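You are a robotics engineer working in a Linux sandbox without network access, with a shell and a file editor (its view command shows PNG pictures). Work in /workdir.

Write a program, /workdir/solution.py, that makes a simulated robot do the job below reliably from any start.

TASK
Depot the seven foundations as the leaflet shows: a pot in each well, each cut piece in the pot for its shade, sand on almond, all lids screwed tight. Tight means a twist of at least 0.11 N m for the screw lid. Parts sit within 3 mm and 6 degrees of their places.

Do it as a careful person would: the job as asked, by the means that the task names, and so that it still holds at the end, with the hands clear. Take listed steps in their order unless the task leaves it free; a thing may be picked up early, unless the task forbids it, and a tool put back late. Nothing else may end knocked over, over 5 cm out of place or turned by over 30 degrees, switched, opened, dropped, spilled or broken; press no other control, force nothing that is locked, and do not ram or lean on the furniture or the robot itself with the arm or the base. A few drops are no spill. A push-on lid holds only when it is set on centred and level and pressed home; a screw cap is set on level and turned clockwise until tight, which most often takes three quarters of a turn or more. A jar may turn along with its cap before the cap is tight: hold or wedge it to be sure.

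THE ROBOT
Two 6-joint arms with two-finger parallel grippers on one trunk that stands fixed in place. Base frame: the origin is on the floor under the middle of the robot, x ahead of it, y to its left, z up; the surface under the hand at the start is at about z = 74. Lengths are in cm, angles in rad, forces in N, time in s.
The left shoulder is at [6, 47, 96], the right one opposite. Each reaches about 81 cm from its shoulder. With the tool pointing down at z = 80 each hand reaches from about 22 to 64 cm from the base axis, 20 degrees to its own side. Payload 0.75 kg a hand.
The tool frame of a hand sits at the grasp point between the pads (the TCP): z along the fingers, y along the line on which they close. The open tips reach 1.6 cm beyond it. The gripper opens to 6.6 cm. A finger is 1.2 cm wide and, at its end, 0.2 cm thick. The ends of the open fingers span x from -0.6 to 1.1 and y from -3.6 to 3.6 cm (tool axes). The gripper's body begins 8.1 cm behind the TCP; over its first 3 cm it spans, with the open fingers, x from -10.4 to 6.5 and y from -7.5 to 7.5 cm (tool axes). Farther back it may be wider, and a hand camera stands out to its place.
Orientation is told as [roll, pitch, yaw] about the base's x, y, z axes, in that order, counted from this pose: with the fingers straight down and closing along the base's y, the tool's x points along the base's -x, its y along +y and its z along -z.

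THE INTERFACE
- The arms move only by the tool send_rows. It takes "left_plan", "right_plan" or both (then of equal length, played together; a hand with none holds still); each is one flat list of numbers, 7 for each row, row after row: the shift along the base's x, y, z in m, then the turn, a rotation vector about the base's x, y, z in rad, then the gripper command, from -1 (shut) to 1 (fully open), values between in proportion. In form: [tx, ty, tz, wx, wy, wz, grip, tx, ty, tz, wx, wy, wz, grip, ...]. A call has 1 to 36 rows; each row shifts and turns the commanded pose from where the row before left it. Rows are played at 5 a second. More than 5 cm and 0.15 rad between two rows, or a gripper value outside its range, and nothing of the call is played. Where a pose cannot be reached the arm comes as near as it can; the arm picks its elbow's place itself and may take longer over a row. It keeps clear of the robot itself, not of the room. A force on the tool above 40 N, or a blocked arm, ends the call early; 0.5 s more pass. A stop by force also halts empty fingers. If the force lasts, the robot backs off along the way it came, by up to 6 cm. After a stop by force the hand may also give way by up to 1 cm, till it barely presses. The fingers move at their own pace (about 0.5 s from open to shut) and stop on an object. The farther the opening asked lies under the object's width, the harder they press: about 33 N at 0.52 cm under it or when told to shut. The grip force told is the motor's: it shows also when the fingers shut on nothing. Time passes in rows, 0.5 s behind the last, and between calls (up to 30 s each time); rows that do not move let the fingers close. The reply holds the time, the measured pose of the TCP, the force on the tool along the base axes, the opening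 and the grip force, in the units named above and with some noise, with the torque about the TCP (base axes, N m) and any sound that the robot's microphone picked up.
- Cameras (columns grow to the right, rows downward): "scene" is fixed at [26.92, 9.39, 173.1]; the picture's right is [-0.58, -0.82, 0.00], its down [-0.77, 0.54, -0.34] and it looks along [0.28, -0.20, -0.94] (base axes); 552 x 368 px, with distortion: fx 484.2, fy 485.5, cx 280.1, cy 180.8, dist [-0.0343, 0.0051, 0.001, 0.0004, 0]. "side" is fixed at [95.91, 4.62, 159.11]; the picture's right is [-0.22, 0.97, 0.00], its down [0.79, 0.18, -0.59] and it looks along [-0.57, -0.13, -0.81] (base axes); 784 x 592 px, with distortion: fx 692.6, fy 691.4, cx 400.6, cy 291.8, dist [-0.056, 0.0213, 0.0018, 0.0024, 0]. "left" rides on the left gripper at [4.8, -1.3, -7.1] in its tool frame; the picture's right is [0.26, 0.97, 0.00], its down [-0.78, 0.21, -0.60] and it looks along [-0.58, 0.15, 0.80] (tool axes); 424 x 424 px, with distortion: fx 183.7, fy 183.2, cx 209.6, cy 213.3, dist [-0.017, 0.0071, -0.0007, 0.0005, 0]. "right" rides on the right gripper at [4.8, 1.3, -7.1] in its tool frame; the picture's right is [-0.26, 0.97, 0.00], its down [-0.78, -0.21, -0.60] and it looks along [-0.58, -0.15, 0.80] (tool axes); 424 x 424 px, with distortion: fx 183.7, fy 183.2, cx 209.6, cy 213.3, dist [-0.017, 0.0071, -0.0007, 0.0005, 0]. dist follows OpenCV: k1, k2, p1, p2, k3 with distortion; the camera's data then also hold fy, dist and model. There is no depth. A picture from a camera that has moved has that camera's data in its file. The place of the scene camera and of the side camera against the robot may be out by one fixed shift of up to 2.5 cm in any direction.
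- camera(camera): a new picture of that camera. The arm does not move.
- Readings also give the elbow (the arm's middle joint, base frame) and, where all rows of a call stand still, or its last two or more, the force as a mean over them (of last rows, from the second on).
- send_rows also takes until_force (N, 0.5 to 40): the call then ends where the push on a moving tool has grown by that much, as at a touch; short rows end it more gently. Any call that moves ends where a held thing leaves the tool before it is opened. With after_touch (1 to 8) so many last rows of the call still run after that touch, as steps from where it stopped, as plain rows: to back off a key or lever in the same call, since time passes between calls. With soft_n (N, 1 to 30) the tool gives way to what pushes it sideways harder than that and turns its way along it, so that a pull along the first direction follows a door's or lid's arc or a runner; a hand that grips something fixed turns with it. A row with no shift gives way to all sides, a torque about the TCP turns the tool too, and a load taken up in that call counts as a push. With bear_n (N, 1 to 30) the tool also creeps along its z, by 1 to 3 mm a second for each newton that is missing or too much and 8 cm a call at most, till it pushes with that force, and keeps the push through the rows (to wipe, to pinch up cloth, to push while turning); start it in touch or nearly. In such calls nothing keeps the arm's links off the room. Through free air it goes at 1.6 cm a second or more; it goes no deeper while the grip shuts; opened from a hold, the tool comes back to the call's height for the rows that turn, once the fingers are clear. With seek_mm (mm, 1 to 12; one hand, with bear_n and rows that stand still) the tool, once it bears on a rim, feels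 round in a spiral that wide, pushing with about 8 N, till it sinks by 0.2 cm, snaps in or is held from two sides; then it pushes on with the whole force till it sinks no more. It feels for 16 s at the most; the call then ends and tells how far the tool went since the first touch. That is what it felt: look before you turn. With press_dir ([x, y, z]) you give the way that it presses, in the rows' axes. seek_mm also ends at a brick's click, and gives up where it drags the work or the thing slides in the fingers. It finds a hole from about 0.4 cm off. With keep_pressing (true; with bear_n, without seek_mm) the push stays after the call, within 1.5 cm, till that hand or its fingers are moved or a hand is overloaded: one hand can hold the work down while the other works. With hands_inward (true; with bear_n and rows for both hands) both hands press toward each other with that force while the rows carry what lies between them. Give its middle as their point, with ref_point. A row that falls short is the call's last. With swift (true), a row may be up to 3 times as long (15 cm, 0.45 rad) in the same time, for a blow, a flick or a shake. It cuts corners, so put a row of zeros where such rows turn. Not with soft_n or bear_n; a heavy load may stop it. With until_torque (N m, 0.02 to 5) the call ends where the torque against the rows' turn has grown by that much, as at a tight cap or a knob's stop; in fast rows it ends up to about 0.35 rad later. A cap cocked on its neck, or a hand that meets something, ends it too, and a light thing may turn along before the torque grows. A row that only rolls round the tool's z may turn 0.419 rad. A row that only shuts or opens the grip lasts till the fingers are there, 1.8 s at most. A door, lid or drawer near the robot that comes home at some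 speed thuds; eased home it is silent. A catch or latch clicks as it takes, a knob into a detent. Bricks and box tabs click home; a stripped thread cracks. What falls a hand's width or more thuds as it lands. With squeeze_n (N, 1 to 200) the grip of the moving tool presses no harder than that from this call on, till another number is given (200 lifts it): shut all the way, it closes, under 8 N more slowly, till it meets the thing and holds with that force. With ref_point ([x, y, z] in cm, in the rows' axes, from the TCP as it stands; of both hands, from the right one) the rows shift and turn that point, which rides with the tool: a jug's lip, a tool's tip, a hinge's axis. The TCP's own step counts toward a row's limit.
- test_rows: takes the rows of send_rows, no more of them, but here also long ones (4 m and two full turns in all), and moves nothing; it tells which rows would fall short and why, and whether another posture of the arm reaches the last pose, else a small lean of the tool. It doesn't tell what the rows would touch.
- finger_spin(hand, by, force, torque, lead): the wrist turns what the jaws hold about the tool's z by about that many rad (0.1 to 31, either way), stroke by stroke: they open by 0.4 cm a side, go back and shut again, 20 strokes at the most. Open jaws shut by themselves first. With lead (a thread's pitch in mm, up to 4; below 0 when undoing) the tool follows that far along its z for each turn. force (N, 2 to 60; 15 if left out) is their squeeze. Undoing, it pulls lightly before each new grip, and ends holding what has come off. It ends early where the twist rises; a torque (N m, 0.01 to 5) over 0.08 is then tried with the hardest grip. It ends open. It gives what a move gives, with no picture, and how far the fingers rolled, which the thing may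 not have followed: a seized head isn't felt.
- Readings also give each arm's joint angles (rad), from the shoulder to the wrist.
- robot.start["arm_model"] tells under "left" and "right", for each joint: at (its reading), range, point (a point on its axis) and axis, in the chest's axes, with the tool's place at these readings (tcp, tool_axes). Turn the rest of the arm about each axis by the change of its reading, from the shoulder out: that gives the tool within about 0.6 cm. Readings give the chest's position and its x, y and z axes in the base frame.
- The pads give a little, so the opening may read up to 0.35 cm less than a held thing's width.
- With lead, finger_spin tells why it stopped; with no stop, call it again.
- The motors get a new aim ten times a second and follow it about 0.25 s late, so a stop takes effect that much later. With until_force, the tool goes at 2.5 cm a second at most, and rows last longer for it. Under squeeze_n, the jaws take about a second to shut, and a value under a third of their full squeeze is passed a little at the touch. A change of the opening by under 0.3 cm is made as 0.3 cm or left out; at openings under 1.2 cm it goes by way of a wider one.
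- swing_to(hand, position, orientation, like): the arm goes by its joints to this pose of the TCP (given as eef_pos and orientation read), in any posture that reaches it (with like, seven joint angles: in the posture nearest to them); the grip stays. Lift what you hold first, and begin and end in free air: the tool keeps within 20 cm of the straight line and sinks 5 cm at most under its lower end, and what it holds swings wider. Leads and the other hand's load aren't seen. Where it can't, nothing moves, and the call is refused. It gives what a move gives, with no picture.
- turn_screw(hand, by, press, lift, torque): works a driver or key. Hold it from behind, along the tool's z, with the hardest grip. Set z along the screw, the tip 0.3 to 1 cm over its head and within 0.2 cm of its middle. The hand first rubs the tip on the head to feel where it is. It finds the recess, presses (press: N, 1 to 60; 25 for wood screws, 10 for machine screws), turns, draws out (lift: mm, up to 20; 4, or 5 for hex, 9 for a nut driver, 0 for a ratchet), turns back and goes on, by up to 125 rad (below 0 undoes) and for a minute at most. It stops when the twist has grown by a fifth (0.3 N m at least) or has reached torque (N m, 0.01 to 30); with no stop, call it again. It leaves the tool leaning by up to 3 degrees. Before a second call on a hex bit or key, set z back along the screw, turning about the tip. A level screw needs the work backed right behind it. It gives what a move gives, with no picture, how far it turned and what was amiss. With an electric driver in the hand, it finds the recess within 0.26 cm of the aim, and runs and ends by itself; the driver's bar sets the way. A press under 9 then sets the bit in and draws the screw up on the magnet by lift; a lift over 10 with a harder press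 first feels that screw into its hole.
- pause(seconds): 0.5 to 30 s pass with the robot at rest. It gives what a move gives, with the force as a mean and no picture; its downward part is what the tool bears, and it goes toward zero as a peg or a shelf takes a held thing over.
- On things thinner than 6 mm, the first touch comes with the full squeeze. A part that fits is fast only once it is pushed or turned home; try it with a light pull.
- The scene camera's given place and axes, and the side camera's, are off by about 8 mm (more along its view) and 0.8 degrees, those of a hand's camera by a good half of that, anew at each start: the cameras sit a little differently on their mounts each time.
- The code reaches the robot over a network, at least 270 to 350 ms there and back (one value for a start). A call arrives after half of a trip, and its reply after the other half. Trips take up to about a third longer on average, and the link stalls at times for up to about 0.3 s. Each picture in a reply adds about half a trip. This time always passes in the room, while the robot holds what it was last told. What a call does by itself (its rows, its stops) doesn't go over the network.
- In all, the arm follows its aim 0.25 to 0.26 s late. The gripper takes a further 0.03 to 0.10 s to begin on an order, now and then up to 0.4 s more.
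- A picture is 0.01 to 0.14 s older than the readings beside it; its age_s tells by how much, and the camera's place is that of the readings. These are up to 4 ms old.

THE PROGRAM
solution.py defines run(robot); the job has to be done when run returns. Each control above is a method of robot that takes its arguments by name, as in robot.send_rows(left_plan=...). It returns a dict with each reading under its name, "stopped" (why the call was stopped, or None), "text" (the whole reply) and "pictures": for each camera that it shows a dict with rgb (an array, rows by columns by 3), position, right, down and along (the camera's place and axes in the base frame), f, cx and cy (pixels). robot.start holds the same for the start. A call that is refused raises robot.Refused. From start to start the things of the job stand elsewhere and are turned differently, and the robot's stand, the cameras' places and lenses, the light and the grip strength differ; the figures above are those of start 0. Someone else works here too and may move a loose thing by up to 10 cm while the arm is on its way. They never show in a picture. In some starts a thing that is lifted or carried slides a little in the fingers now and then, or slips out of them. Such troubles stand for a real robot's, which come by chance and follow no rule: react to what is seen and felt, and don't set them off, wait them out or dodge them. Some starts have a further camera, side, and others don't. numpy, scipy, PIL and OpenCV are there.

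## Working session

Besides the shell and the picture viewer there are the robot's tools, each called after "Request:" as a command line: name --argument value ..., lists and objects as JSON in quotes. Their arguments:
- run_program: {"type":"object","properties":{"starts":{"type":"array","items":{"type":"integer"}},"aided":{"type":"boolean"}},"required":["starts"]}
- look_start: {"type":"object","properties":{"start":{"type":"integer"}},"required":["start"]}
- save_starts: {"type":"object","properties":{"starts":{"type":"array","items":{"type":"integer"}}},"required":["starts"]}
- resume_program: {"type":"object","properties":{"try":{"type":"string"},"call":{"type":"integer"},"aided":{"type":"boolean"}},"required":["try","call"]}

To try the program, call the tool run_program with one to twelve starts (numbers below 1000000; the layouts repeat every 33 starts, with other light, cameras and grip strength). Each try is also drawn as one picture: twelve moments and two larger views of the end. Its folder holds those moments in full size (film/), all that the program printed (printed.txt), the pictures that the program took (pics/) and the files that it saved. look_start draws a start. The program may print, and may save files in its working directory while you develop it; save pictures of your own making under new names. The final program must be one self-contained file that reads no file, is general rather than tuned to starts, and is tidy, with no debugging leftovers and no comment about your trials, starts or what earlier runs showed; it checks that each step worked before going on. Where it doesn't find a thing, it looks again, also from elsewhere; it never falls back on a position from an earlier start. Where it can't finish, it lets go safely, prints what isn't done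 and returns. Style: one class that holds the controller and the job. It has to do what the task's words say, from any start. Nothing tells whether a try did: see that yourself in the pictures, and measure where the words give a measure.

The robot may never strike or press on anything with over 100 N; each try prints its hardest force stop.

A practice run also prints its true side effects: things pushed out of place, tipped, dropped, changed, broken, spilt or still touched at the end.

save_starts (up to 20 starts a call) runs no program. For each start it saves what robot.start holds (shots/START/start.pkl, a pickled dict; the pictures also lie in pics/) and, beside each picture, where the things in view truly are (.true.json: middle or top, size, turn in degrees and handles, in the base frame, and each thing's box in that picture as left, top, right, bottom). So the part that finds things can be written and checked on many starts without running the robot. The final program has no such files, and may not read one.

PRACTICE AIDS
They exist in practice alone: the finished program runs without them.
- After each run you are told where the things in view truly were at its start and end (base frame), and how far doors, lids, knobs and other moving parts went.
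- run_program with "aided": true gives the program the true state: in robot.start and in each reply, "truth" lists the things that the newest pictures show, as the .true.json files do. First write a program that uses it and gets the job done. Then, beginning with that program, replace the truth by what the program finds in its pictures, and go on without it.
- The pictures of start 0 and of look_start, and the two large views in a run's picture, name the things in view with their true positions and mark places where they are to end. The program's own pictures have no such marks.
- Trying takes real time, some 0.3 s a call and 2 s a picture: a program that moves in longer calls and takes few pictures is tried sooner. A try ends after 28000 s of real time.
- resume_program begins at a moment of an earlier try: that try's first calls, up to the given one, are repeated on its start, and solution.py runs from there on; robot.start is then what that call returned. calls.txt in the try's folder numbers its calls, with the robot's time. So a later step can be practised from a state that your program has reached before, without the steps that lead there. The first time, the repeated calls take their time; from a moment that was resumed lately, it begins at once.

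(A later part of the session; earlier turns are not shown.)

View /workdir/v/a.png

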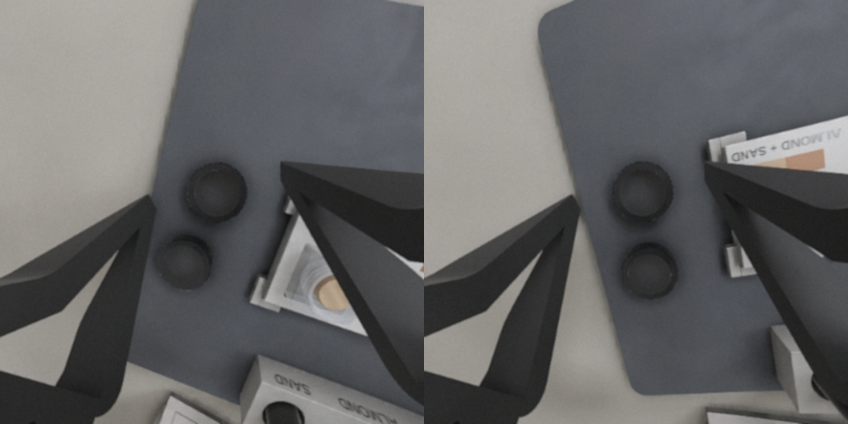

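```bash
cd /workdir; wc -l src/*.py; cat mk.sh; cat src/a_geo.py
```

```text
  417 src/a_geo.py
  284 src/b_obj.py
  368 src/c_ctl.py
  694 src/d_job.py
   54 src/z_rec.py
 1817 total
#!/bin/bash
# usage: mk.sh main.py [RUN LABEL] -> practice build (optionally with embedded checkpoint state)
cd /workdir; cat src/a_geo.py src/b_*.py src/c_*.py src/d_*.py $1 src/z_rec.py 2>/dev/null > solution.py
if [ -n "$2" ]; then python - <<P
import pickle,glob,zlib,base64
d=glob.glob('/workdir/runs/$2*')[0]; c=pickle.load(open(d+'/keep.pkl','rb'))['ckpt']['$3']
open('solution.py','a').write('STATE=%r\n'%base64.b64encode(zlib.compress(pickle.dumps(c))).decode()); print('resume',d,'call',c[0])
P
fi
python -c "import ast;ast.parse(open('/workdir/solution.py').read())"; wc -l solution.py
"""Depot seven foundations: pots into the palette's wells, pieces into the pots, lids screwed on.

Lengths are in cm and angles in rad.  A pose is a 4 x 4 matrix; a twist is a shift followed by a
rotation vector.  The work frame is the palette's: its origin lies under the middle of the row of
wells, y runs along the row and z is the height above the floor.
"""
import itertools
from functools import partial
from types import SimpleNamespace as Record

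import cv2
import numpy as np
from numpy.linalg import inv, norm
from scipy.spatial import ConvexHull
from scipy.spatial.transform import Rotation

X, Y, Z = np.eye(3)
DOWN = np.diag([-1.0, 1.0, -1.0])

# The work place.
TABLE_Z, MAT_Z, PALETTE_Z, RACK_Z, STICK_Z = 74.0, 74.8, 76.0, 76.93, 81.2
WORK_AREA = (-23.0, 30.0, -50.0, 50.0)
MAT = (-15.2, 12.88, -28.05, 28.05)
PALETTE = (-4.62, 2.64, -18.62, 18.62)
RACK = (7.56, 11.75, -17.19, 17.19)
SWATCH = (-3.27, -2.29, 1.785)
WELL_Y = 6.3 * (2.5 - np.arange(6))
WELL_HALF, WELL_DEPTH = 1.865, 0.8
STICK_X, STICK_Y, STICK_RADIUS, SOCKET_RADIUS = 9.65, 5.0 * (3 - np.arange(7)), 0.99, 1.34
SHADES = ("cocoa", "chestnut", "amber", "toffee", "honey", "almond", "sand")

# The arms.  Joints: azimuth, shoulder, elbow, forearm roll, wrist pitch, spin.
UPPER_ARM, FOREARM, HAND = np.array([5.955, 0.0, 30.0]), 30.0, 19.97
REACH, FIRM_REACH, STEADY_REACH = 59.0, 56.5, 54.0  # of the wrist; near full stretch the arm is unsteady
PLATFORM, PLATFORM_Z = (-50.0, 18.0, -90.0, 90.0), 83.0  # the robot's own shelf, in its base frame
JOINT_LOW = np.array([-2.6, -1.6, 0.3, -2.9, 0.25, -2.82])
JOINT_HIGH = np.array([2.6, 1.17, 2.9, 2.9, 2.1, 2.82])
FRICTION_BAND = np.array([2.8, 13.0, 6.0, 2.5, 3.0, 3.0]) * 1e-3
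SAG, SAG_DOUBT = np.array([0, 0.3, 0.4, 0.5, 0, 0]) * 1e-3, np.array([0.01, 0.15, 0.2, 1.0, 1.0, 0.01]) * 1e-3
AIM_DOUBT = np.array([0.4, 0.4, 0.6, 0.012, 0.012, 0.008])
AIM_JITTER = np.diag([0.04, 0.04, 0.04, 0.0015, 0.0015, 0.0015]) ** 2
ARM_ERROR = np.r_[[0.05] * 6, [2.5] * 3, 0.01, 0.01, 0.001, [0.1] * 3, [0.003] * 3]
LOCAL_ERROR = np.array([0.06, 0.06, 0.06, 0.005, 0.005, 0.003])
ERROR_PRIOR = np.diag(np.r_[ARM_ERROR, LOCAL_ERROR] ** 2)
ROW_UNITS = np.array([100, 100, 100, 1, 1, 1])
OPEN = 6.6
TIP = np.array([0.31, 0.0, 1.66])
PARKED = np.block([[DOWN, np.c_[[28.0, 0.0, 2.0]]], [np.array([0, 0, 0, 1])]])  # in the shoulder's frame
MOUNT = {"left": (4.8, -1.27, -7.05, -0.544, -0.418, 1.264), "right": (4.8, 1.27, -7.05, -0.448, -0.583, 1.759)}


# ---------------------------------------------------------------- poses and kinematics

def turn(vector):
    return cv2.Rodrigues(np.asarray(vector, float))[0]


def pose(position=(0, 0, 0), rotation=np.eye(3)):
    result = np.eye(4)
    result[:3, :3], result[:3, 3] = rotation, position
    return result


def carry(frame, points):
    return np.asarray(points, float) @ frame[:3, :3].T + frame[:3, 3]


def nudge(frame, twist, pivot=None):
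    """The pose turned about the pivot (its own origin by default) and shifted."""
    pivot = frame[:3, 3] if pivot is None else pivot
    rotation = turn(twist[3:])
    return pose(pivot + rotation @ (frame[:3, 3] - pivot) + twist[:3], rotation @ frame[:3, :3])


def shifted(frame, shift):
    return pose(frame[:3, 3] + shift, frame[:3, :3])


def twist_between(start, end):
    return np.r_[end[:3, 3] - start[:3, 3], Rotation.from_matrix(end[:3, :3] @ start[:3, :3].T).as_rotvec()]


def pointing(yaw, lean):
    """Tool axes with the fingers down, then leaning forward, then turned about the vertical."""
    return turn(yaw * Z) @ turn(-lean * Y) @ DOWN


def spread(shift, angle):
    """Covariance of a twist from its standard deviations."""
    return np.diag(np.r_[np.broadcast_to(shift, 3), np.broadcast_to(angle, 3)] ** 2.0)


def above_block(points, area, top):
    """Distance of points from a block that stands on the table."""
    gaps = np.c_[np.maximum(area[0] - points[:, 0], points[:, 0] - area[1]),
                 np.maximum(area[2] - points[:, 1], points[:, 1] - area[3]), points[:, 2] - top]
    return norm(np.maximum(gaps, 0), axis=1) + np.minimum(gaps.max(1), 0)


def above_post(points, centre, radius, top):
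    gaps = np.c_[norm(points[:, :2] - centre[:2], axis=1) - radius, points[:, 2] - top]
    return norm(np.maximum(gaps, 0), axis=1) + np.minimum(gaps.max(1), 0)


def forward(q):
    """Pose of the tool in the shoulder's frame."""
    axes = turn(q[0] * Z) @ turn(q[1] * Y)
    elbow = axes @ UPPER_ARM
    axes = axes @ turn(q[2] * Y)
    wrist = elbow + FOREARM * axes[:, 2]
    axes = axes @ turn(q[3] * Z) @ turn(q[4] * Y) @ turn(q[5] * Z)
    return pose(wrist + HAND * axes[:, 2], axes)


def wrist_of(tool):
    return tool[:3, 3] - HAND * tool[:3, 2]


def arm_angles(wrist):
    """The first three joints, elbow up, for a place of the wrist."""
    upper, crank = norm(UPPER_ARM), np.arctan2(UPPER_ARM[0], UPPER_ARM[2])
    span = np.clip(norm(wrist), 1.0, upper + FOREARM - 1e-6)
    lift = np.arccos((upper ** 2 + span ** 2 - FOREARM ** 2) / (2 * upper * span))
    bend = np.arccos((span ** 2 - upper ** 2 - FOREARM ** 2) / (2 * upper * FOREARM))
    slope = np.arctan2(norm(wrist[:2]), wrist[2])
    return np.array([np.arctan2(wrist[1], wrist[0]), slope - lift - crank, bend + crank])


def backward(tool):
    """Joints for a pose of the tool in the shoulder's frame."""
    q = arm_angles(wrist_of(tool))
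    rest = (turn(q[0] * Z) @ turn((q[1] + q[2]) * Y)).T @ tool[:3, :3]
    return np.r_[q, np.arctan2(rest[1, 2], rest[0, 2]), np.arccos(np.clip(rest[2, 2], -1, 1)),
                 np.arctan2(rest[2, 1], -rest[2, 0])]


def jacobian(function, q):
    base = function(q)
    return np.array([twist_between(base, function(q + step)) for step in 1e-5 * np.eye(len(q))]).T / 1e-5


# ---------------------------------------------------------------- pictures

def make_view(picture):
    axes = np.array([picture["right"], picture["down"], picture["along"]], float).T
    u, _, vt = np.linalg.svd(axes)
    rgb = np.asarray(picture["rgb"], np.float32)
    return Record(pose=pose(picture["position"], u @ vt), rgb=rgb, grey=rgb.mean(2),
                  focal=np.array([picture["f"], picture.get("fy", picture["f"])]),
                  centre=np.array([picture["cx"], picture["cy"]]), lens=np.array(picture.get("dist", np.zeros(5))),
                  hidden=np.zeros(rgb.shape[:2], np.uint8))


def altered(record, **changes):
    return Record(**{**vars(record), **changes})


def project(view, points):
    local = (points - view.pose[:3, 3]) @ view.pose[:3, :3]
    depth = np.maximum(local[..., 2], 1e-3)
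    x, y = local[..., 0] / depth, local[..., 1] / depth
    k1, k2, p1, p2 = view.lens[:4]
    r2 = np.minimum(x * x + y * y, 4.0)
    scale = 1 + r2 * (k1 + r2 * k2)
    pixels = np.stack([x * scale + 2 * p1 * x * y + p2 * (r2 + 2 * x * x),
                       y * scale + 2 * p2 * x * y + p1 * (r2 + 2 * y * y)], -1)
    return np.clip(pixels * view.focal + view.centre, -4000, 4000)


def sample(image, pixels, method=cv2.INTER_CUBIC):
    flat = pixels.reshape(-1, 2).astype(np.float32)
    padded = np.concatenate([flat, np.zeros((1024 - len(flat) % 1024, 2), np.float32)]).reshape(-1, 1024, 2)
    values = cv2.remap(image, padded, None, method, borderMode=cv2.BORDER_REPLICATE)
    return values.reshape((-1,) + image.shape[2:])[:len(flat)].reshape(pixels.shape[:-1] + image.shape[2:])


def in_sight(view, pixels, margin=3):
    size = np.array(view.hidden.shape[::-1])
    inside = ((pixels > margin) & (pixels < size - 1 - margin)).all(-1)
    return inside & (sample(view.hidden, pixels, cv2.INTER_NEAREST) == 0)


def hide(view, hulls, margin=3):
    """A copy of the view in which the given convex bodies are masked."""
    mask = np.zeros_like(view.hidden)
    for points in hulls:
        if ((points - view.pose[:3, 3]) @ view.pose[:3, 2]).max() > 1:
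            cv2.fillConvexPoly(mask, cv2.convexHull(project(view, points).round().astype(np.int32)), 1)
    return altered(view, hidden=view.hidden | cv2.dilate(mask, np.ones((2 * margin + 1,) * 2, np.uint8)))


def white_balance(views):
    """Gains that turn the palette's white into a neutral 200."""
    spots = np.array([(x, y, PALETTE_Z) for x in (-1, 0, 1) for y in (WELL_Y[1:] + WELL_Y[:-1]) / 2])
    colours = [sample(view.rgb, project(view, spots))[in_sight(view, project(view, spots))] for view in views]
    return np.float32(200 / np.median(np.concatenate(colours), 0))


def plane_grid(area, height, step):
    x, y = np.meshgrid(np.arange(area[0], area[1], step), np.arange(area[2], area[3], step), indexing="ij")
    return np.stack([x, y, np.full_like(x, height)], -1)


# ---------------------------------------------------------------- edge models
# An edge model has one row for each sample: its point, the edge's direction and the brighter side.

def line_edge(start, end, bright, count, trim=0.05):
    start, end = np.array(start, float), np.array(end, float)
    points = start + np.linspace(trim, 1 - trim, count)[:, None] * (end - start)
    return np.c_[points, np.tile(np.r_[(end - start) / norm(end - start), bright], (count, 1))]


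def rectangle_edges(area, height, inward, step, trim):
    x0, x1, y0, y1 = area
    corners = np.array([[x0, y0, height], [x1, y0, height], [x1, y1, height], [x0, y1, height]])
    edges = []
    for start, end in zip(corners, np.roll(corners, -1, 0)):
        length = norm(end - start)
        edges.append(line_edge(start, end, inward * np.cross(Z, end - start) / length,
                               max(2, int(length / step)), min(trim / length, 0.35)))
    return np.concatenate(edges)


def circle(radius, count):
    """An outline: points and outward normals."""
    angles = (np.arange(count) + 0.5) * 2 * np.pi / count
    normals = np.c_[np.cos(angles), np.sin(angles), np.zeros(count)]
    return radius * normals, normals


def rounded_rectangle(area, radius, step):
    """An outline: points and outward normals."""
    x0, x1, y0, y1 = np.add(area, (radius, -radius, radius, -radius))
    corners = np.array([[x1, y0, 0], [x1, y1, 0], [x0, y1, 0], [x0, y0, 0]])
    cores, angles = [], []
    for k, (start, end) in enumerate(zip(corners, np.roll(corners, -1, 0))):
        count = int(norm(end - start) / step) + 2
        cores += [*np.linspace(start, end, count), end, end, end]
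        angles += [90 * k] * count + [90 * k + 20, 90 * k + 45, 90 * k + 70]
    normals = np.c_[np.cos(np.radians(angles)), np.sin(np.radians(angles)), np.zeros(len(angles))]
    return np.array(cores) + radius * normals, normals


def silhouette(outline, low, high, eye, bright=-1):
    """Edges of a prism where its surface turns away from the eye; bright is -1 if the prism is the brighter."""
    points, normals = outline
    facing = ((eye - points) * normals).sum(1) > 0
    edges = [np.c_[points + height * Z, np.cross(Z, normals), bright * (normals + cap * Z)]
             [facing != (cap * (eye[2] - height) > 0)] for height, cap in ((low, -1), (high, 1))]
    for index in np.flatnonzero(facing != np.roll(facing, 1)):
        point, normal = (points[index] + points[index - 1]) / 2, normals[index] + normals[index - 1]
        edges.append(line_edge(point + low * Z, point + high * Z, bright * normal, 3, 0.25))
    return np.concatenate(edges)


def flanks(centre, radius, low, high, eye):
    """The two outlines of a dark upright cylinder."""
    away = (centre - eye) * (1, 1, 0)
    away, sine = away / (norm(away) + 1e-9), radius / max(norm(away), 1.01 * radius)
    normals = [side * np.cross(Z, away) * np.sqrt(1 - sine ** 2) - away * sine for side in (1, -1)]
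    return np.concatenate([line_edge(centre + radius * n + low * Z, centre + radius * n + high * Z, n, 6) for n in normals])


def resolved(edges, room, eye):
    """The edges that the eye can tell from a neighbouring edge which lies off them by room."""
    sight = edges[:, :3] - eye
    across = np.cross(sight, edges[:, 3:6])
    return edges[np.abs((across * room).sum(1)) > 0.02 * norm(across, axis=1) * norm(sight, axis=1)]


MAT_OUTLINE = rounded_rectangle(MAT, 1.5, 1.0)
RACK_OUTLINE = rounded_rectangle(RACK, 0.02, 0.7)
SOCKET_EDGES = np.concatenate([np.c_[points + (STICK_X, y, RACK_Z), np.cross(Z, normals), normals]
                               for y in STICK_Y for points, normals in [circle(SOCKET_RADIUS, 18)]])
STICK_HULL = np.concatenate([circle(1.1 * STICK_RADIUS, 16)[0] + height * Z for height in (RACK_Z, STICK_Z)])
BORDER_EDGES = rectangle_edges(PALETTE, PALETTE_Z, 1, 0.6, 1.9)
SWATCH_EDGES = np.concatenate([rectangle_edges((*SWATCH[:2], y - SWATCH[2], y + SWATCH[2]), PALETTE_Z, -1, 0.45, 0.3)
                               for y in WELL_Y])
WELL_EDGES = np.concatenate([rectangle_edges((-WELL_HALF, WELL_HALF, y - WELL_HALF, y + WELL_HALF), PALETTE_Z, -1, 0.5, 0.45)
                             for y in WELL_Y])
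PALETTE_EDGES = np.concatenate([BORDER_EDGES, SWATCH_EDGES, WELL_EDGES])


def rough_fixture_edges(eye):
    return np.concatenate([PALETTE_EDGES, silhouette(MAT_OUTLINE, TABLE_Z + 0.25, MAT_Z, eye, 1)])


def facing(edges, eye):
    """How squarely the bright side of each level edge is turned toward the eye."""
    sight = (eye - edges[:, :3]) * (1, 1, 0)
    return (sight * edges[:, 6:]).sum(1) / (norm(sight, axis=1) + 1e-9)


def clear_of_rack(edges, eye):
    """The edges that the rack does not hide."""
    slopes = (eye - edges[:, :3]) / (eye[2] - edges[:, 2:3])
    gaps = [above_block(edges[:, :3] + slopes * (height - edges[:, 2:3]), RACK, 99) for height in (RACK_Z - 1, RACK_Z)]
    return edges[np.min(gaps, 0) > 0.5]


def fixture_edges(eye):
    side_shows = facing(BORDER_EDGES, eye)[:, None] < 0
    rack = silhouette(RACK_OUTLINE, MAT_Z + 0.13, RACK_Z, eye)
    return np.concatenate([
        clear_of_rack(silhouette(MAT_OUTLINE, TABLE_Z + 0.25, MAT_Z, eye, 1), eye),
        resolved(BORDER_EDGES, np.where(side_shows, (PALETTE_Z - MAT_Z) * Z, 0.9 * BORDER_EDGES[:, 6:]), eye),
        resolved(SWATCH_EDGES, SWATCH_EDGES[:, 6:] * (0.55, 1.5, 0), eye),
        resolved(WELL_EDGES, WELL_EDGES[:, 6:] * np.where(WELL_EDGES[:, :1] < 0, (0.4, 0.9, 0), (0.75, 0.9, 0)), eye),
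        rack[rack[:, 0] < RACK[1] - 1.5], SOCKET_EDGES[facing(SOCKET_EDGES, eye) > 0.1],
        *(flanks(np.array([STICK_X, y, 0]), STICK_RADIUS, RACK_Z + 1.0, STICK_Z - 0.7, eye) for y in STICK_Y)])


def finger_edges(width):
    """Outlines of both fingers in the tool's frame."""
    edges = []
    for side in (1, -1):
        near, far, far_root, outer, outer_root = np.array(
            [[0.793, 0, 1.68], [-0.166, 0, 1.656], [-2.406, 0.615, -4.5], [0.793, 0.21, 1.68], [1.543, 1.771, -2]]
        ) * (1, side, 1) + side * width / 2 * Y
        edges += [line_edge(far, far_root, -side * Y, 24, 0.03), line_edge(outer, outer_root, Z, 24, 0.03),
                  line_edge(near, far, -side * Y, 8, 0.25)]
    return np.concatenate(edges)


def finger_hulls(width):
    hull = np.array([[0.8, 0, 1.68], [0.8, 0.21, 1.68], [-0.17, 0, 1.66], [-2.4, 0.6, -4.5], [-3, 0.8, -6.3],
                     [1.54, 1.77, -2], [2.2, 3.6, -2.6], [2.2, 7, -2.6], [1.8, 0.5, -4.5], [-1, 1, -7.5], [0, 7, -6]])
    return [(hull + width / 2 * Y) * (1, side, 1) for side in (1, -1)]


# ---------------------------------------------------------------- fitting models to pictures

def edge_pixels(view, frame, edges):
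    """Visible samples of an edge model: points, pixels and normals toward the brighter side."""
    points = carry(frame, edges[:, :3])
    pixels = project(view, points)
    along = project(view, carry(frame, edges[:, :3] + 0.01 * edges[:, 3:6])) - pixels
    bright = project(view, carry(frame, edges[:, :3] + 0.01 * edges[:, 6:9])) - pixels
    normals = np.c_[-along[:, 1], along[:, 0]] / (norm(along, axis=1, keepdims=True) + 1e-12)
    normals *= np.where((normals * bright).sum(1) < 0, -1, 1)[:, None]
    seen = in_sight(view, pixels) & ((points - view.pose[:3, 3]) @ view.pose[:3, 2] > 1)
    return points[seen], pixels[seen], normals[seen], seen


def find_steps(image, pixels, normals, reach, least):
    """Offsets along the normals to the nearest strong rise in brightness or change of colour, and whether there is one."""
    offsets = np.arange(-reach - 1.5, reach + 1.51, 0.5)
    across = np.c_[-normals[:, 1], normals[:, 0]]
    profile = sum(sample(image, (pixels + k * across)[:, None] + offsets[:, None] * normals[:, None])
                  for k in (-1, 0, 1)) / 3
    slope, offsets = (profile[:, 4:] - profile[:, :-4]) / 2, offsets[2:-2]
    slope = norm(slope, axis=2) / np.sqrt(3) if slope.ndim == 3 else slope
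    best = np.argmax((slope * np.exp(-0.5 * (offsets / (1.5 * reach)) ** 2))[:, 1:-1], 1) + 1
    before, peak, after = (slope[np.arange(len(best)), best + k] for k in (-1, 0, 1))
    found = (peak >= before) & (peak >= after) & (peak > least)
    return np.where(found, offsets[best] + 0.25 * (before - after) / np.minimum(before - 2 * peak + after, -1e-6), 0), found


def pixel_gradients(view, points, pixels, normals, pivot):
    """How far each sample moves along its normal for a twist of the body about the pivot."""
    by_shift = np.stack([((project(view, points + 1e-3 * axis) - pixels) * normals).sum(1) for axis in np.eye(3)], 1) / 1e-3
    return np.c_[by_shift, np.cross(points - pivot, by_shift)]


def fit_edges(views, shape, frame, covariance, reaches, pivot=None, least=3.0, noise=0.5, twist=np.zeros(6)):
    """Refine the pose of a body whose edge model is shape(eye), from a guess of the given covariance."""
    pivot = frame[:3, 3] if pivot is None else pivot
    prior = inv(covariance)
    for reach in reaches:
        current, parts = nudge(frame, twist, pivot), []
        for view in views:
            edges = shape(carry(inv(current), view.pose[:3, 3]))
            points, pixels, normals, _ = edge_pixels(view, current, edges)
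            parts.append((pixel_gradients(view, points, pixels, normals, pivot + twist[:3]),
                          *find_steps(view.grey, pixels, normals, reach, least)))
        gradients, offsets, found = (np.concatenate(column) for column in zip(*parts))
        step = np.zeros(6)
        for _ in range(4):
            weights = found / (1 + ((offsets - gradients @ step) / (0.3 * reach)) ** 2) ** 2 / noise ** 2
            information = gradients.T @ (gradients * weights[:, None])
            step = np.linalg.solve(information + prior, gradients.T @ (weights * offsets) - prior @ twist)
        twist = twist + step
    matched = int((found & (np.abs(offsets - gradients @ step) < 1)).sum())
    return Record(pose=nudge(frame, twist, pivot), twist=twist, information=information, matched=matched,
                  share=matched / max(len(found), 1), evidence=(information + prior) @ twist)


def find_fingers(views, mount):
    """Fit the open fingers, which stay in place while the backdrop changes from view to view."""
    backdrop = np.percentile([view.grey for view in views], 75, axis=0).astype(np.float32)
    fits = [fit_edges([altered(views[0], pose=mount, grey=backdrop)], lambda eye: finger_edges(OPEN), np.eye(4),
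                      spread(0.4, 0.005), (18, 14, 10, 6, 4, 3, 2, 2), mount[:3, 3], least=6, twist=np.r_[shift, 0, 0, 0])
            for shift in itertools.product((0, 0.6, -0.6), (0, 0.6, -0.6), (0, 0.8, -0.8))]
    return max(fits, key=lambda fit: fit.matched)


def search_fixture(view, centre, span, yaws, tilts):
    """Find the fixture in a picture whose camera pose is only roughly known.  Returns the best fit."""
    step, eye = 0.3, view.pose[:3, 3]
    half = np.array([6.0, 20.0])
    template = np.zeros((*np.ceil(2 * half / step).astype(int), 2), np.float32)
    np.add.at(template, tuple(((PALETTE_EDGES[:, :2] + half) / step).round().astype(int).T), PALETTE_EDGES[:, 6:8])
    grid = plane_grid((-half[0] - span, half[0] + span, -half[1] - span, half[1] + span), PALETTE_Z, step)
    guesses = []
    for yaw, roll, pitch in itertools.product(yaws, tilts, tilts):
        frame = nudge(pose((*centre[:2], 0), turn(yaw * Z)), np.array([0, 0, 0, roll, pitch, 0]), eye)
        pixels = project(view, carry(frame, grid))
        flat = cv2.GaussianBlur(np.log(sample(view.grey, pixels, cv2.INTER_LINEAR) + 20), (0, 0), 1.0)
        slopes = np.dstack(np.gradient(flat))
        slopes *= (in_sight(view, pixels) / (norm(slopes, axis=2) + 0.02))[..., None]
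        scores = cv2.matchTemplate(slopes.astype(np.float32), template, cv2.TM_CCORR)
        cell = np.unravel_index(scores.argmax(), scores.shape)
        guesses.append((scores.max(), frame @ pose((*(np.array(cell) * step - span), 0))))
    guesses.sort(key=lambda guess: -guess[0])
    fits = [fit_edges([view], rough_fixture_edges, frame, spread(2.0, 0.08), (8, 6, 4, 3, 2, 2, 1.5),
                      carry(frame, PALETTE_Z * Z)) for _, frame in guesses[:4]]
    return max(fits, key=lambda fit: fit.matched)
```

```bash
cd /workdir; cat src/b_obj.py
```

```text
# ---------------------------------------------------------------- the loose things
# Each thing's frame lies in the middle of its underside, with z along its axis.

POT_HALF, POT_SHOULDER, POT_HEIGHT, POT_FLOOR = 1.8, 1.7, 2.44, 0.52
LID_RADIUS, LID_HEIGHT, LID_PITCH = 1.85, 1.1, 0.32
LID_START, LID_END = 0.38, 0.68  # how far the lid reaches over the neck when set on and when tight
TIGHT = 0.11  # N m
GIVE = 0.03  # by so much the hand gives, unread, when it rests on something
FREE_TURN = 5.3  # about so far a lid turns before it begins to bind
PIECE_RADIUS, PIECE_Z = 0.9, 81.1
CENTRED = 0.12  # a piece that lies farther than this from the middle of its pot is slid there
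POT_BODY = rounded_rectangle((-1.815, 1.815, -1.815, 1.815), 0.42, 0.3)
LID_RIM, LID_TOP, LID_WINDOW = circle(1.855, 64), circle(1.835, 64), circle(1.413, 44)
PIECE_RIM = circle(0.89, 40)


def neck_edges(eye):
    """The far top and the near foot of the neck, and the near top and the far foot of its bore."""
    rings = ((1.53, 2.46, -1, -1), (1.535, 1.89, -1, 1), (1.28, 2.48, 1, 1), (1.315, 1.77, 1, -1))
    edges = [(ring_edges(circle(radius, 44), height, bright), bright * near) for radius, height, bright, near in rings]
    return np.concatenate([ring[side * facing(ring, eye) > 0] for ring, side in edges])


def pot_edges(eye):
    return np.concatenate([silhouette(POT_BODY, 0.09, POT_SHOULDER, eye), neck_edges(eye)])


def ring_edges(outline, height, bright):
    points, normals = outline
    return np.c_[points + height * Z, np.cross(Z, normals), bright * normals]


def lid_edges(eye):
    """The near foot and the far top of the dark skirt, and the clear window in the top."""
    foot, top, window = ring_edges(LID_RIM, 0.09, 1), ring_edges(LID_TOP, 1.0, 1), ring_edges(LID_WINDOW, LID_HEIGHT, -1)
    return np.concatenate([foot[facing(foot, eye) > 0.15], top[facing(top, eye) < 0.1], window])


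def piece_edges(height, eye):
    return silhouette(PIECE_RIM, 0.05, height - 0.03, eye)


def face_edges(height, eye):
    """The part of a piece's top edge behind which its side does not show."""
    edges = ring_edges(PIECE_RIM, height - 0.03, 1)
    return edges[facing(edges, eye) < 0.1]


def blueness(rgb):
    return rgb @ np.float32([-1.3, 0, 2.0])


def lightness(rgb):
    return rgb @ np.float32([0.2, 0.3, 0.5])


def tones(rgb):
    """All three colours, with the dark ones drawn apart."""
    return 60 * np.log(np.maximum(rgb, 0) + 25)


def warmth(rgb):
    return 150 * (rgb[..., 0] - rgb[..., 2]) / (rgb.mean(-1) + 25)


# A kind of thing: how it looks (rings are radius, softness and weight of its round edges from above)
# and how it is gripped (turns are the hand's possible yaws about it).
ANY_TURN = np.radians(np.arange(-180, 180, 10))
UPRIGHT = np.radians(np.arange(0, 64, 3))
OVERHEAD = -np.radians([28, 31, 34, 37, 40, 43, 46, 49, 25, 22])  # leaning back, the hand has its camera right above its fingertips
POT = Record(name="pot", count=6, outline=POT_BODY[0], height=POT_HEIGHT, width=2 * POT_HALF,
             edges=pot_edges, contrast=blueness, least=1.0, noise=0.5, clear=0.68, yaws=np.radians(np.arange(0, 90, 7.5)),
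             cue=blueness, rings=((1.6, 0.15, -0.5), (2.0, 0.25, -0.3), (1.15, 0.15, 0.4)),
             turns=np.radians([0, 90, 180, 270]), grip_height=1.27, squeeze=12)
LID = Record(name="lid", count=6, outline=LID_RIM[0], height=LID_HEIGHT, width=2 * LID_RADIUS,
             edges=lid_edges, contrast=tones, least=1.5, noise=0.5, clear=0.8, yaws=[0.0],
             cue=lightness, rings=((1.82, 0.15, 1.0),),
             turns=ANY_TURN, grip_height=0.55, squeeze=25)
PIECES = [Record(name=shade + " piece", count=1, outline=PIECE_RIM[0], height=height, width=2 * PIECE_RADIUS,
                 edges=partial(piece_edges, height), contrast=tones, least=1.5, noise=0.7, clear=0.75, yaws=[0.0],
                 cue=warmth, rings=((0.9, 0.15, -1.0),),
                 turns=ANY_TURN, grip_height=height - 0.35, squeeze=3)
          for shade, height in zip(SHADES, 1.04 - 0.025 * np.arange(7))]


def hull_of(kind, frame):
    return carry(frame, np.r_[kind.outline, kind.outline + kind.height * Z])


def middle_of(kind, frame):
    return carry(frame, kind.height / 2 * Z)


def tilt_of(frame):
    return np.arccos(np.clip(frame[2, 2], -1, 1))


def yaw_of(frame):
    return np.arctan2(frame[1, 0] - frame[0, 1], frame[0, 0] + frame[1, 1])


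def on_stick(thing):
    return thing.pose[2, 3] > RACK_Z + 3


def tinted(view, kind):
    return altered(view, grey=kind.contrast(view.rgb).astype(np.float32))


def ground(points):
    """Height of the table or the fixture under the points."""
    def within(area, margin=0.0):
        return above_block(points, np.add(area, (margin, -margin, margin, -margin)), 999) < margin

    wells = np.any([within((-WELL_HALF, WELL_HALF, y - WELL_HALF, y + WELL_HALF)) for y in WELL_Y], 0)
    return np.select([within(RACK), wells, within(PALETTE), within(MAT, 1.5)],
                     [RACK_Z, PALETTE_Z - WELL_DEPTH, PALETTE_Z, MAT_Z], TABLE_Z)


def resting(kind, position, yaw):
    """Pose in which a thing rests at this place: level, or aslant on an edge."""
    axes = turn(yaw * Z)
    foot = np.concatenate([part * kind.outline for part in np.linspace(0.96, 0.1, 10)]) @ axes.T
    foot[:, 2] = ground(foot + position)
    facets = ConvexHull(np.r_[foot, np.zeros((1, 3))]).equations
    normal, height = min(((facet[:3], -facet[3] / facet[2]) for facet in facets if facet[2] > 0.1), key=lambda plane: plane[1])
    return pose((*position[:2], height), turn(np.cross(Z, normal)) @ axes)


def restings(kind, position, yaw, doubt):
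    """The different ways in which a thing may rest, if its place is known only within the doubt."""
    frames = []
    for shift in doubt * np.array([0 * X, X, -X, Y, -Y]):
        frame = shifted(resting(kind, position + shift, yaw), -shift)
        if all(misfit(frame, other) > 1 for other in frames):
            frames.append(frame)
    return frames


def misfit(first, second):
    """How much two poses differ in height and tilt; from 1 on they rest in different ways."""
    return max(abs(first[2, 3] - second[2, 3]) / 0.35, norm(first[:3, 2] - second[:3, 2]) / 0.15)


def slope_field(view, kind):
    """Gradients as complex numbers, with all clear edges counting alike.

    A change of colour has no bright side, so its angle is doubled.  Returns the field and that factor.
    """
    down, right = np.gradient(cv2.GaussianBlur(view.grey, (0, 0), 1.0), axis=(0, 1))
    slopes = right + 1j * down
    if slopes.ndim == 3:
        field, power = (slopes ** 2).mean(2) / ((np.abs(slopes) ** 2).mean(2) + kind.least ** 2), 2
    else:
        field, power = slopes / (np.abs(slopes) + kind.least), 1
    return np.dstack([field.real, field.imag]).astype(np.float32) * (view.hidden == 0)[..., None], power


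def agreement(views, kind, frames, shifts=np.zeros((1, 3))):
    """How well the thing's edges agree with the views, from -1 to 1, for each pose moved by each shift."""
    scores, counts = np.zeros((len(frames), len(shifts))), np.full((len(frames), 1), 5.0)
    for view in views:
        field, power = slope_field(view, kind)
        for score, count, frame in zip(scores, counts, frames):
            _, pixels, normals, _ = edge_pixels(view, frame, kind.edges(carry(inv(frame), view.pose[:3, 3]))[::2])
            moves = project(view, middle_of(kind, frame) + shifts) - project(view, middle_of(kind, frame))
            slopes, normals = sample(field, pixels + moves[:, None], cv2.INTER_LINEAR), (normals @ (1, 1j)) ** power
            score += slopes[..., 0] @ normals.real + slopes[..., 1] @ normals.imag
            count += len(pixels)
    return scores / counts


def scan(views, kind, frames, shifts):
    """Of the given poses, each moved by each of the shifts, the one that agrees best with the views."""
    scores = agreement(views, kind, frames, shifts)
    which, where = np.unravel_index(scores.argmax(), scores.shape)
    return shifted(frames[which], shifts[where])


def square_of_shifts(span, first=X, second=Y, step=0.12):
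    steps = np.arange(-span, span + step / 2, step)
    return (steps[:, None, None] * first + steps[:, None] * second).reshape(-1, 3)


def refine(view, kind, guess, covariance, span, pivot=None):
    """Fit a thing in one view, searching across the line of sight by up to span.  The fit has a score."""
    view, pivot = tinted(view, kind), middle_of(kind, guess) if pivot is None else pivot
    start = scan([view], kind, [guess], square_of_shifts(span, *view.pose[:3, :2].T, 0.06))
    fit = fit_edges([view], kind.edges, guess, covariance, (2.5, 2, 1.5, 1.5), pivot, kind.least, kind.noise,
                    np.r_[(start - guess)[:3, 3], 0, 0, 0])
    return altered(fit, score=fit.share + agreement([view], kind, [fit.pose])[0, 0])


def measure(views, kind, position, span):
    """Fit a thing that stands within span of the position.  Returns the best fit."""
    views, fits = [tinted(view, kind) for view in views], []
    for frame in restings(kind, position, 0.0, span):
        frame = scan(views, kind, [frame @ pose(rotation=turn(yaw * Z)) for yaw in kind.yaws], square_of_shifts(span))
        for reaches in ((3, 2), (2, 1.5)):
            guess = min(restings(kind, frame[:3, 3], yaw_of(frame), 0.25), key=partial(misfit, frame))
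            guess = shifted(guess, (middle_of(kind, frame) - middle_of(kind, guess)) * (1, 1, 0))
            aslant = tilt_of(guess) > 0.02
            lean = 0.03 if aslant else 0.004
            fit = fit_edges(views, kind.edges, guess, spread((0.3, 0.3, 0.06), (lean, lean, 0.1)), reaches,
                            middle_of(kind, guess), kind.least, kind.noise)
            frame = fit.pose
        fits.append(altered(fit, score=fit.share + agreement(views, kind, [frame])[0, 0] - 0.03 * aslant))
    return max(fits, key=lambda fit: fit.score)


def view_weight(view, points):
    """How much a view counts at these points: the nearer and steeper it is, the more."""
    sight = points - view.pose[:3, 3]
    seen = in_sight(view, project(view, points)) & (sight @ view.pose[:3, 2] > 1)
    return seen * sight[..., 2] ** 4 / norm(sight, axis=-1) ** 6


def ring_votes(views, kind, grid, step):
    """For each point of a level grid, how clearly the thing's round edges lie about it."""
    slopes, weights = 0, 1e-15
    for view in views:
        tone = sample(kind.cue(view.rgb).astype(np.float32), project(view, grid), cv2.INTER_LINEAR)
        slope, weight = np.dstack(np.gradient(cv2.GaussianBlur(tone, (0, 0), 1.0))), view_weight(view, grid)
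        slopes = slopes + slope * (weight / (norm(slope, axis=2) + 0.7 * kind.least))[..., None]
        weights = weights + weight
    offsets = np.dstack(np.mgrid[-18:19, -18:19]) * step
    distance = norm(offsets, axis=2) + 1e-9
    profile = sum(gain * np.exp(-0.5 * ((distance - radius) / soft) ** 2) / (radius * soft) for radius, soft, gain in kind.rings)
    kernels = offsets * (profile / distance)[..., None] * step ** 2 / (2 * np.pi) ** 1.5
    return sum(cv2.filter2D(slopes[..., axis] / weights, -1, kernels[..., axis]) for axis in (0, 1))


def detect(views, kind, on_fixture=False, step=0.15):
    """Fits of all that looks like this kind of thing on the table, the mat and perhaps the fixture, the clearest first."""
    grids = [plane_grid(WORK_AREA, support + 0.9 * kind.height, step) for support in (TABLE_Z, MAT_Z, PALETTE_Z, RACK_Z)]
    spots = plane_grid(WORK_AREA, TABLE_Z, step).reshape(-1, 3)
    palette, rack, leaflet = (gap.reshape(grids[0].shape[:2]) < 0.4 * kind.width for gap in (
        above_block(spots, PALETTE, 99), above_block(spots, RACK, 99), from_leaflet(spots) + 3))
    zones = [~(palette | rack | leaflet)] * 2 + [palette, rack] * on_fixture
    votes = np.max([ring_votes(views, kind, grid, step) * zone for grid, zone in zip(grids, zones)], 0)
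    peaks = (votes == cv2.dilate(votes, np.ones((27, 27)))) & (votes > 0.2)
    fits = []
    for vote, spot in sorted(zip(votes[peaks], grids[0][peaks]), key=lambda peak: -peak[0])[:14]:
        nearest = sorted(views, key=lambda view: -view_weight(view, spot[None])[0])[:3]
        fits.append(altered(measure(nearest, kind, spot, 0.7), vote=vote))
    return sorted((fit for fit in fits if fit.score + fit.vote > kind.clear + 0.35), key=lambda fit: -fit.score - fit.vote)


# ---------------------------------------------------------------- room for the hand

def grip_pose(kind, yaw, lean):
    """Pose of the tool in the frame of the thing that it grips."""
    return pose(kind.grip_height * Z, pointing(yaw, lean)) @ pose((-0.25 - 0.35 * np.sin(lean), 0, -TIP[2]))


def hand_points(width):
    """Points on the surface of the fingers, the camera and the gripper's body, in the tool's frame."""
    depth, across, outward = (part.ravel() for part in np.meshgrid(
        [0, 0.4, 0.8, 1.3, 2, 3, 4, 5.5, 7, 8.5, 9.7], np.linspace(0, 1, 4), [0, 1]))
    finger = np.c_[-0.17 - 0.364 * depth + across * (0.96 + 0.57 * depth),
                   width / 2 + 0.1 * depth + outward * (0.21 + 0.33 * depth), TIP[2] - depth]
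    body = np.array(list(itertools.product(np.linspace(-10.4, 6.5, 7), np.linspace(-7.5, 7.5, 7), (-8.1, -13))))
    camera = np.array([[6.5, y, -6.8] for y in (-3, 0, 3)])
    return np.r_[finger, finger * (1, -1, 1), camera, body[(body[:, 0] > -6) | (np.abs(body[:, 1]) < 5.1)]]


OPEN_HAND = hand_points(OPEN)


def from_thing(points, kind, frame):
    local = carry(inv(frame), points)
    if kind is POT:
        return above_block(local, (-POT_HALF, POT_HALF, -POT_HALF, POT_HALF), kind.height)
    return above_post(local, np.zeros(2), kind.width / 2, kind.height)


def from_leaflet(points):
    """Distance from the room that the leaflet may take up behind the rack."""
    return np.maximum((17.5 + 0.25 * (points[:, 2] - TABLE_Z) - points[:, 0]), np.abs(points[:, 1] + 1) - 24)


LANDMARK_SLACK = spread((0.01, 0.01, 0.5), 0.05)  # a piece seen from above tells little of height and tilt
```

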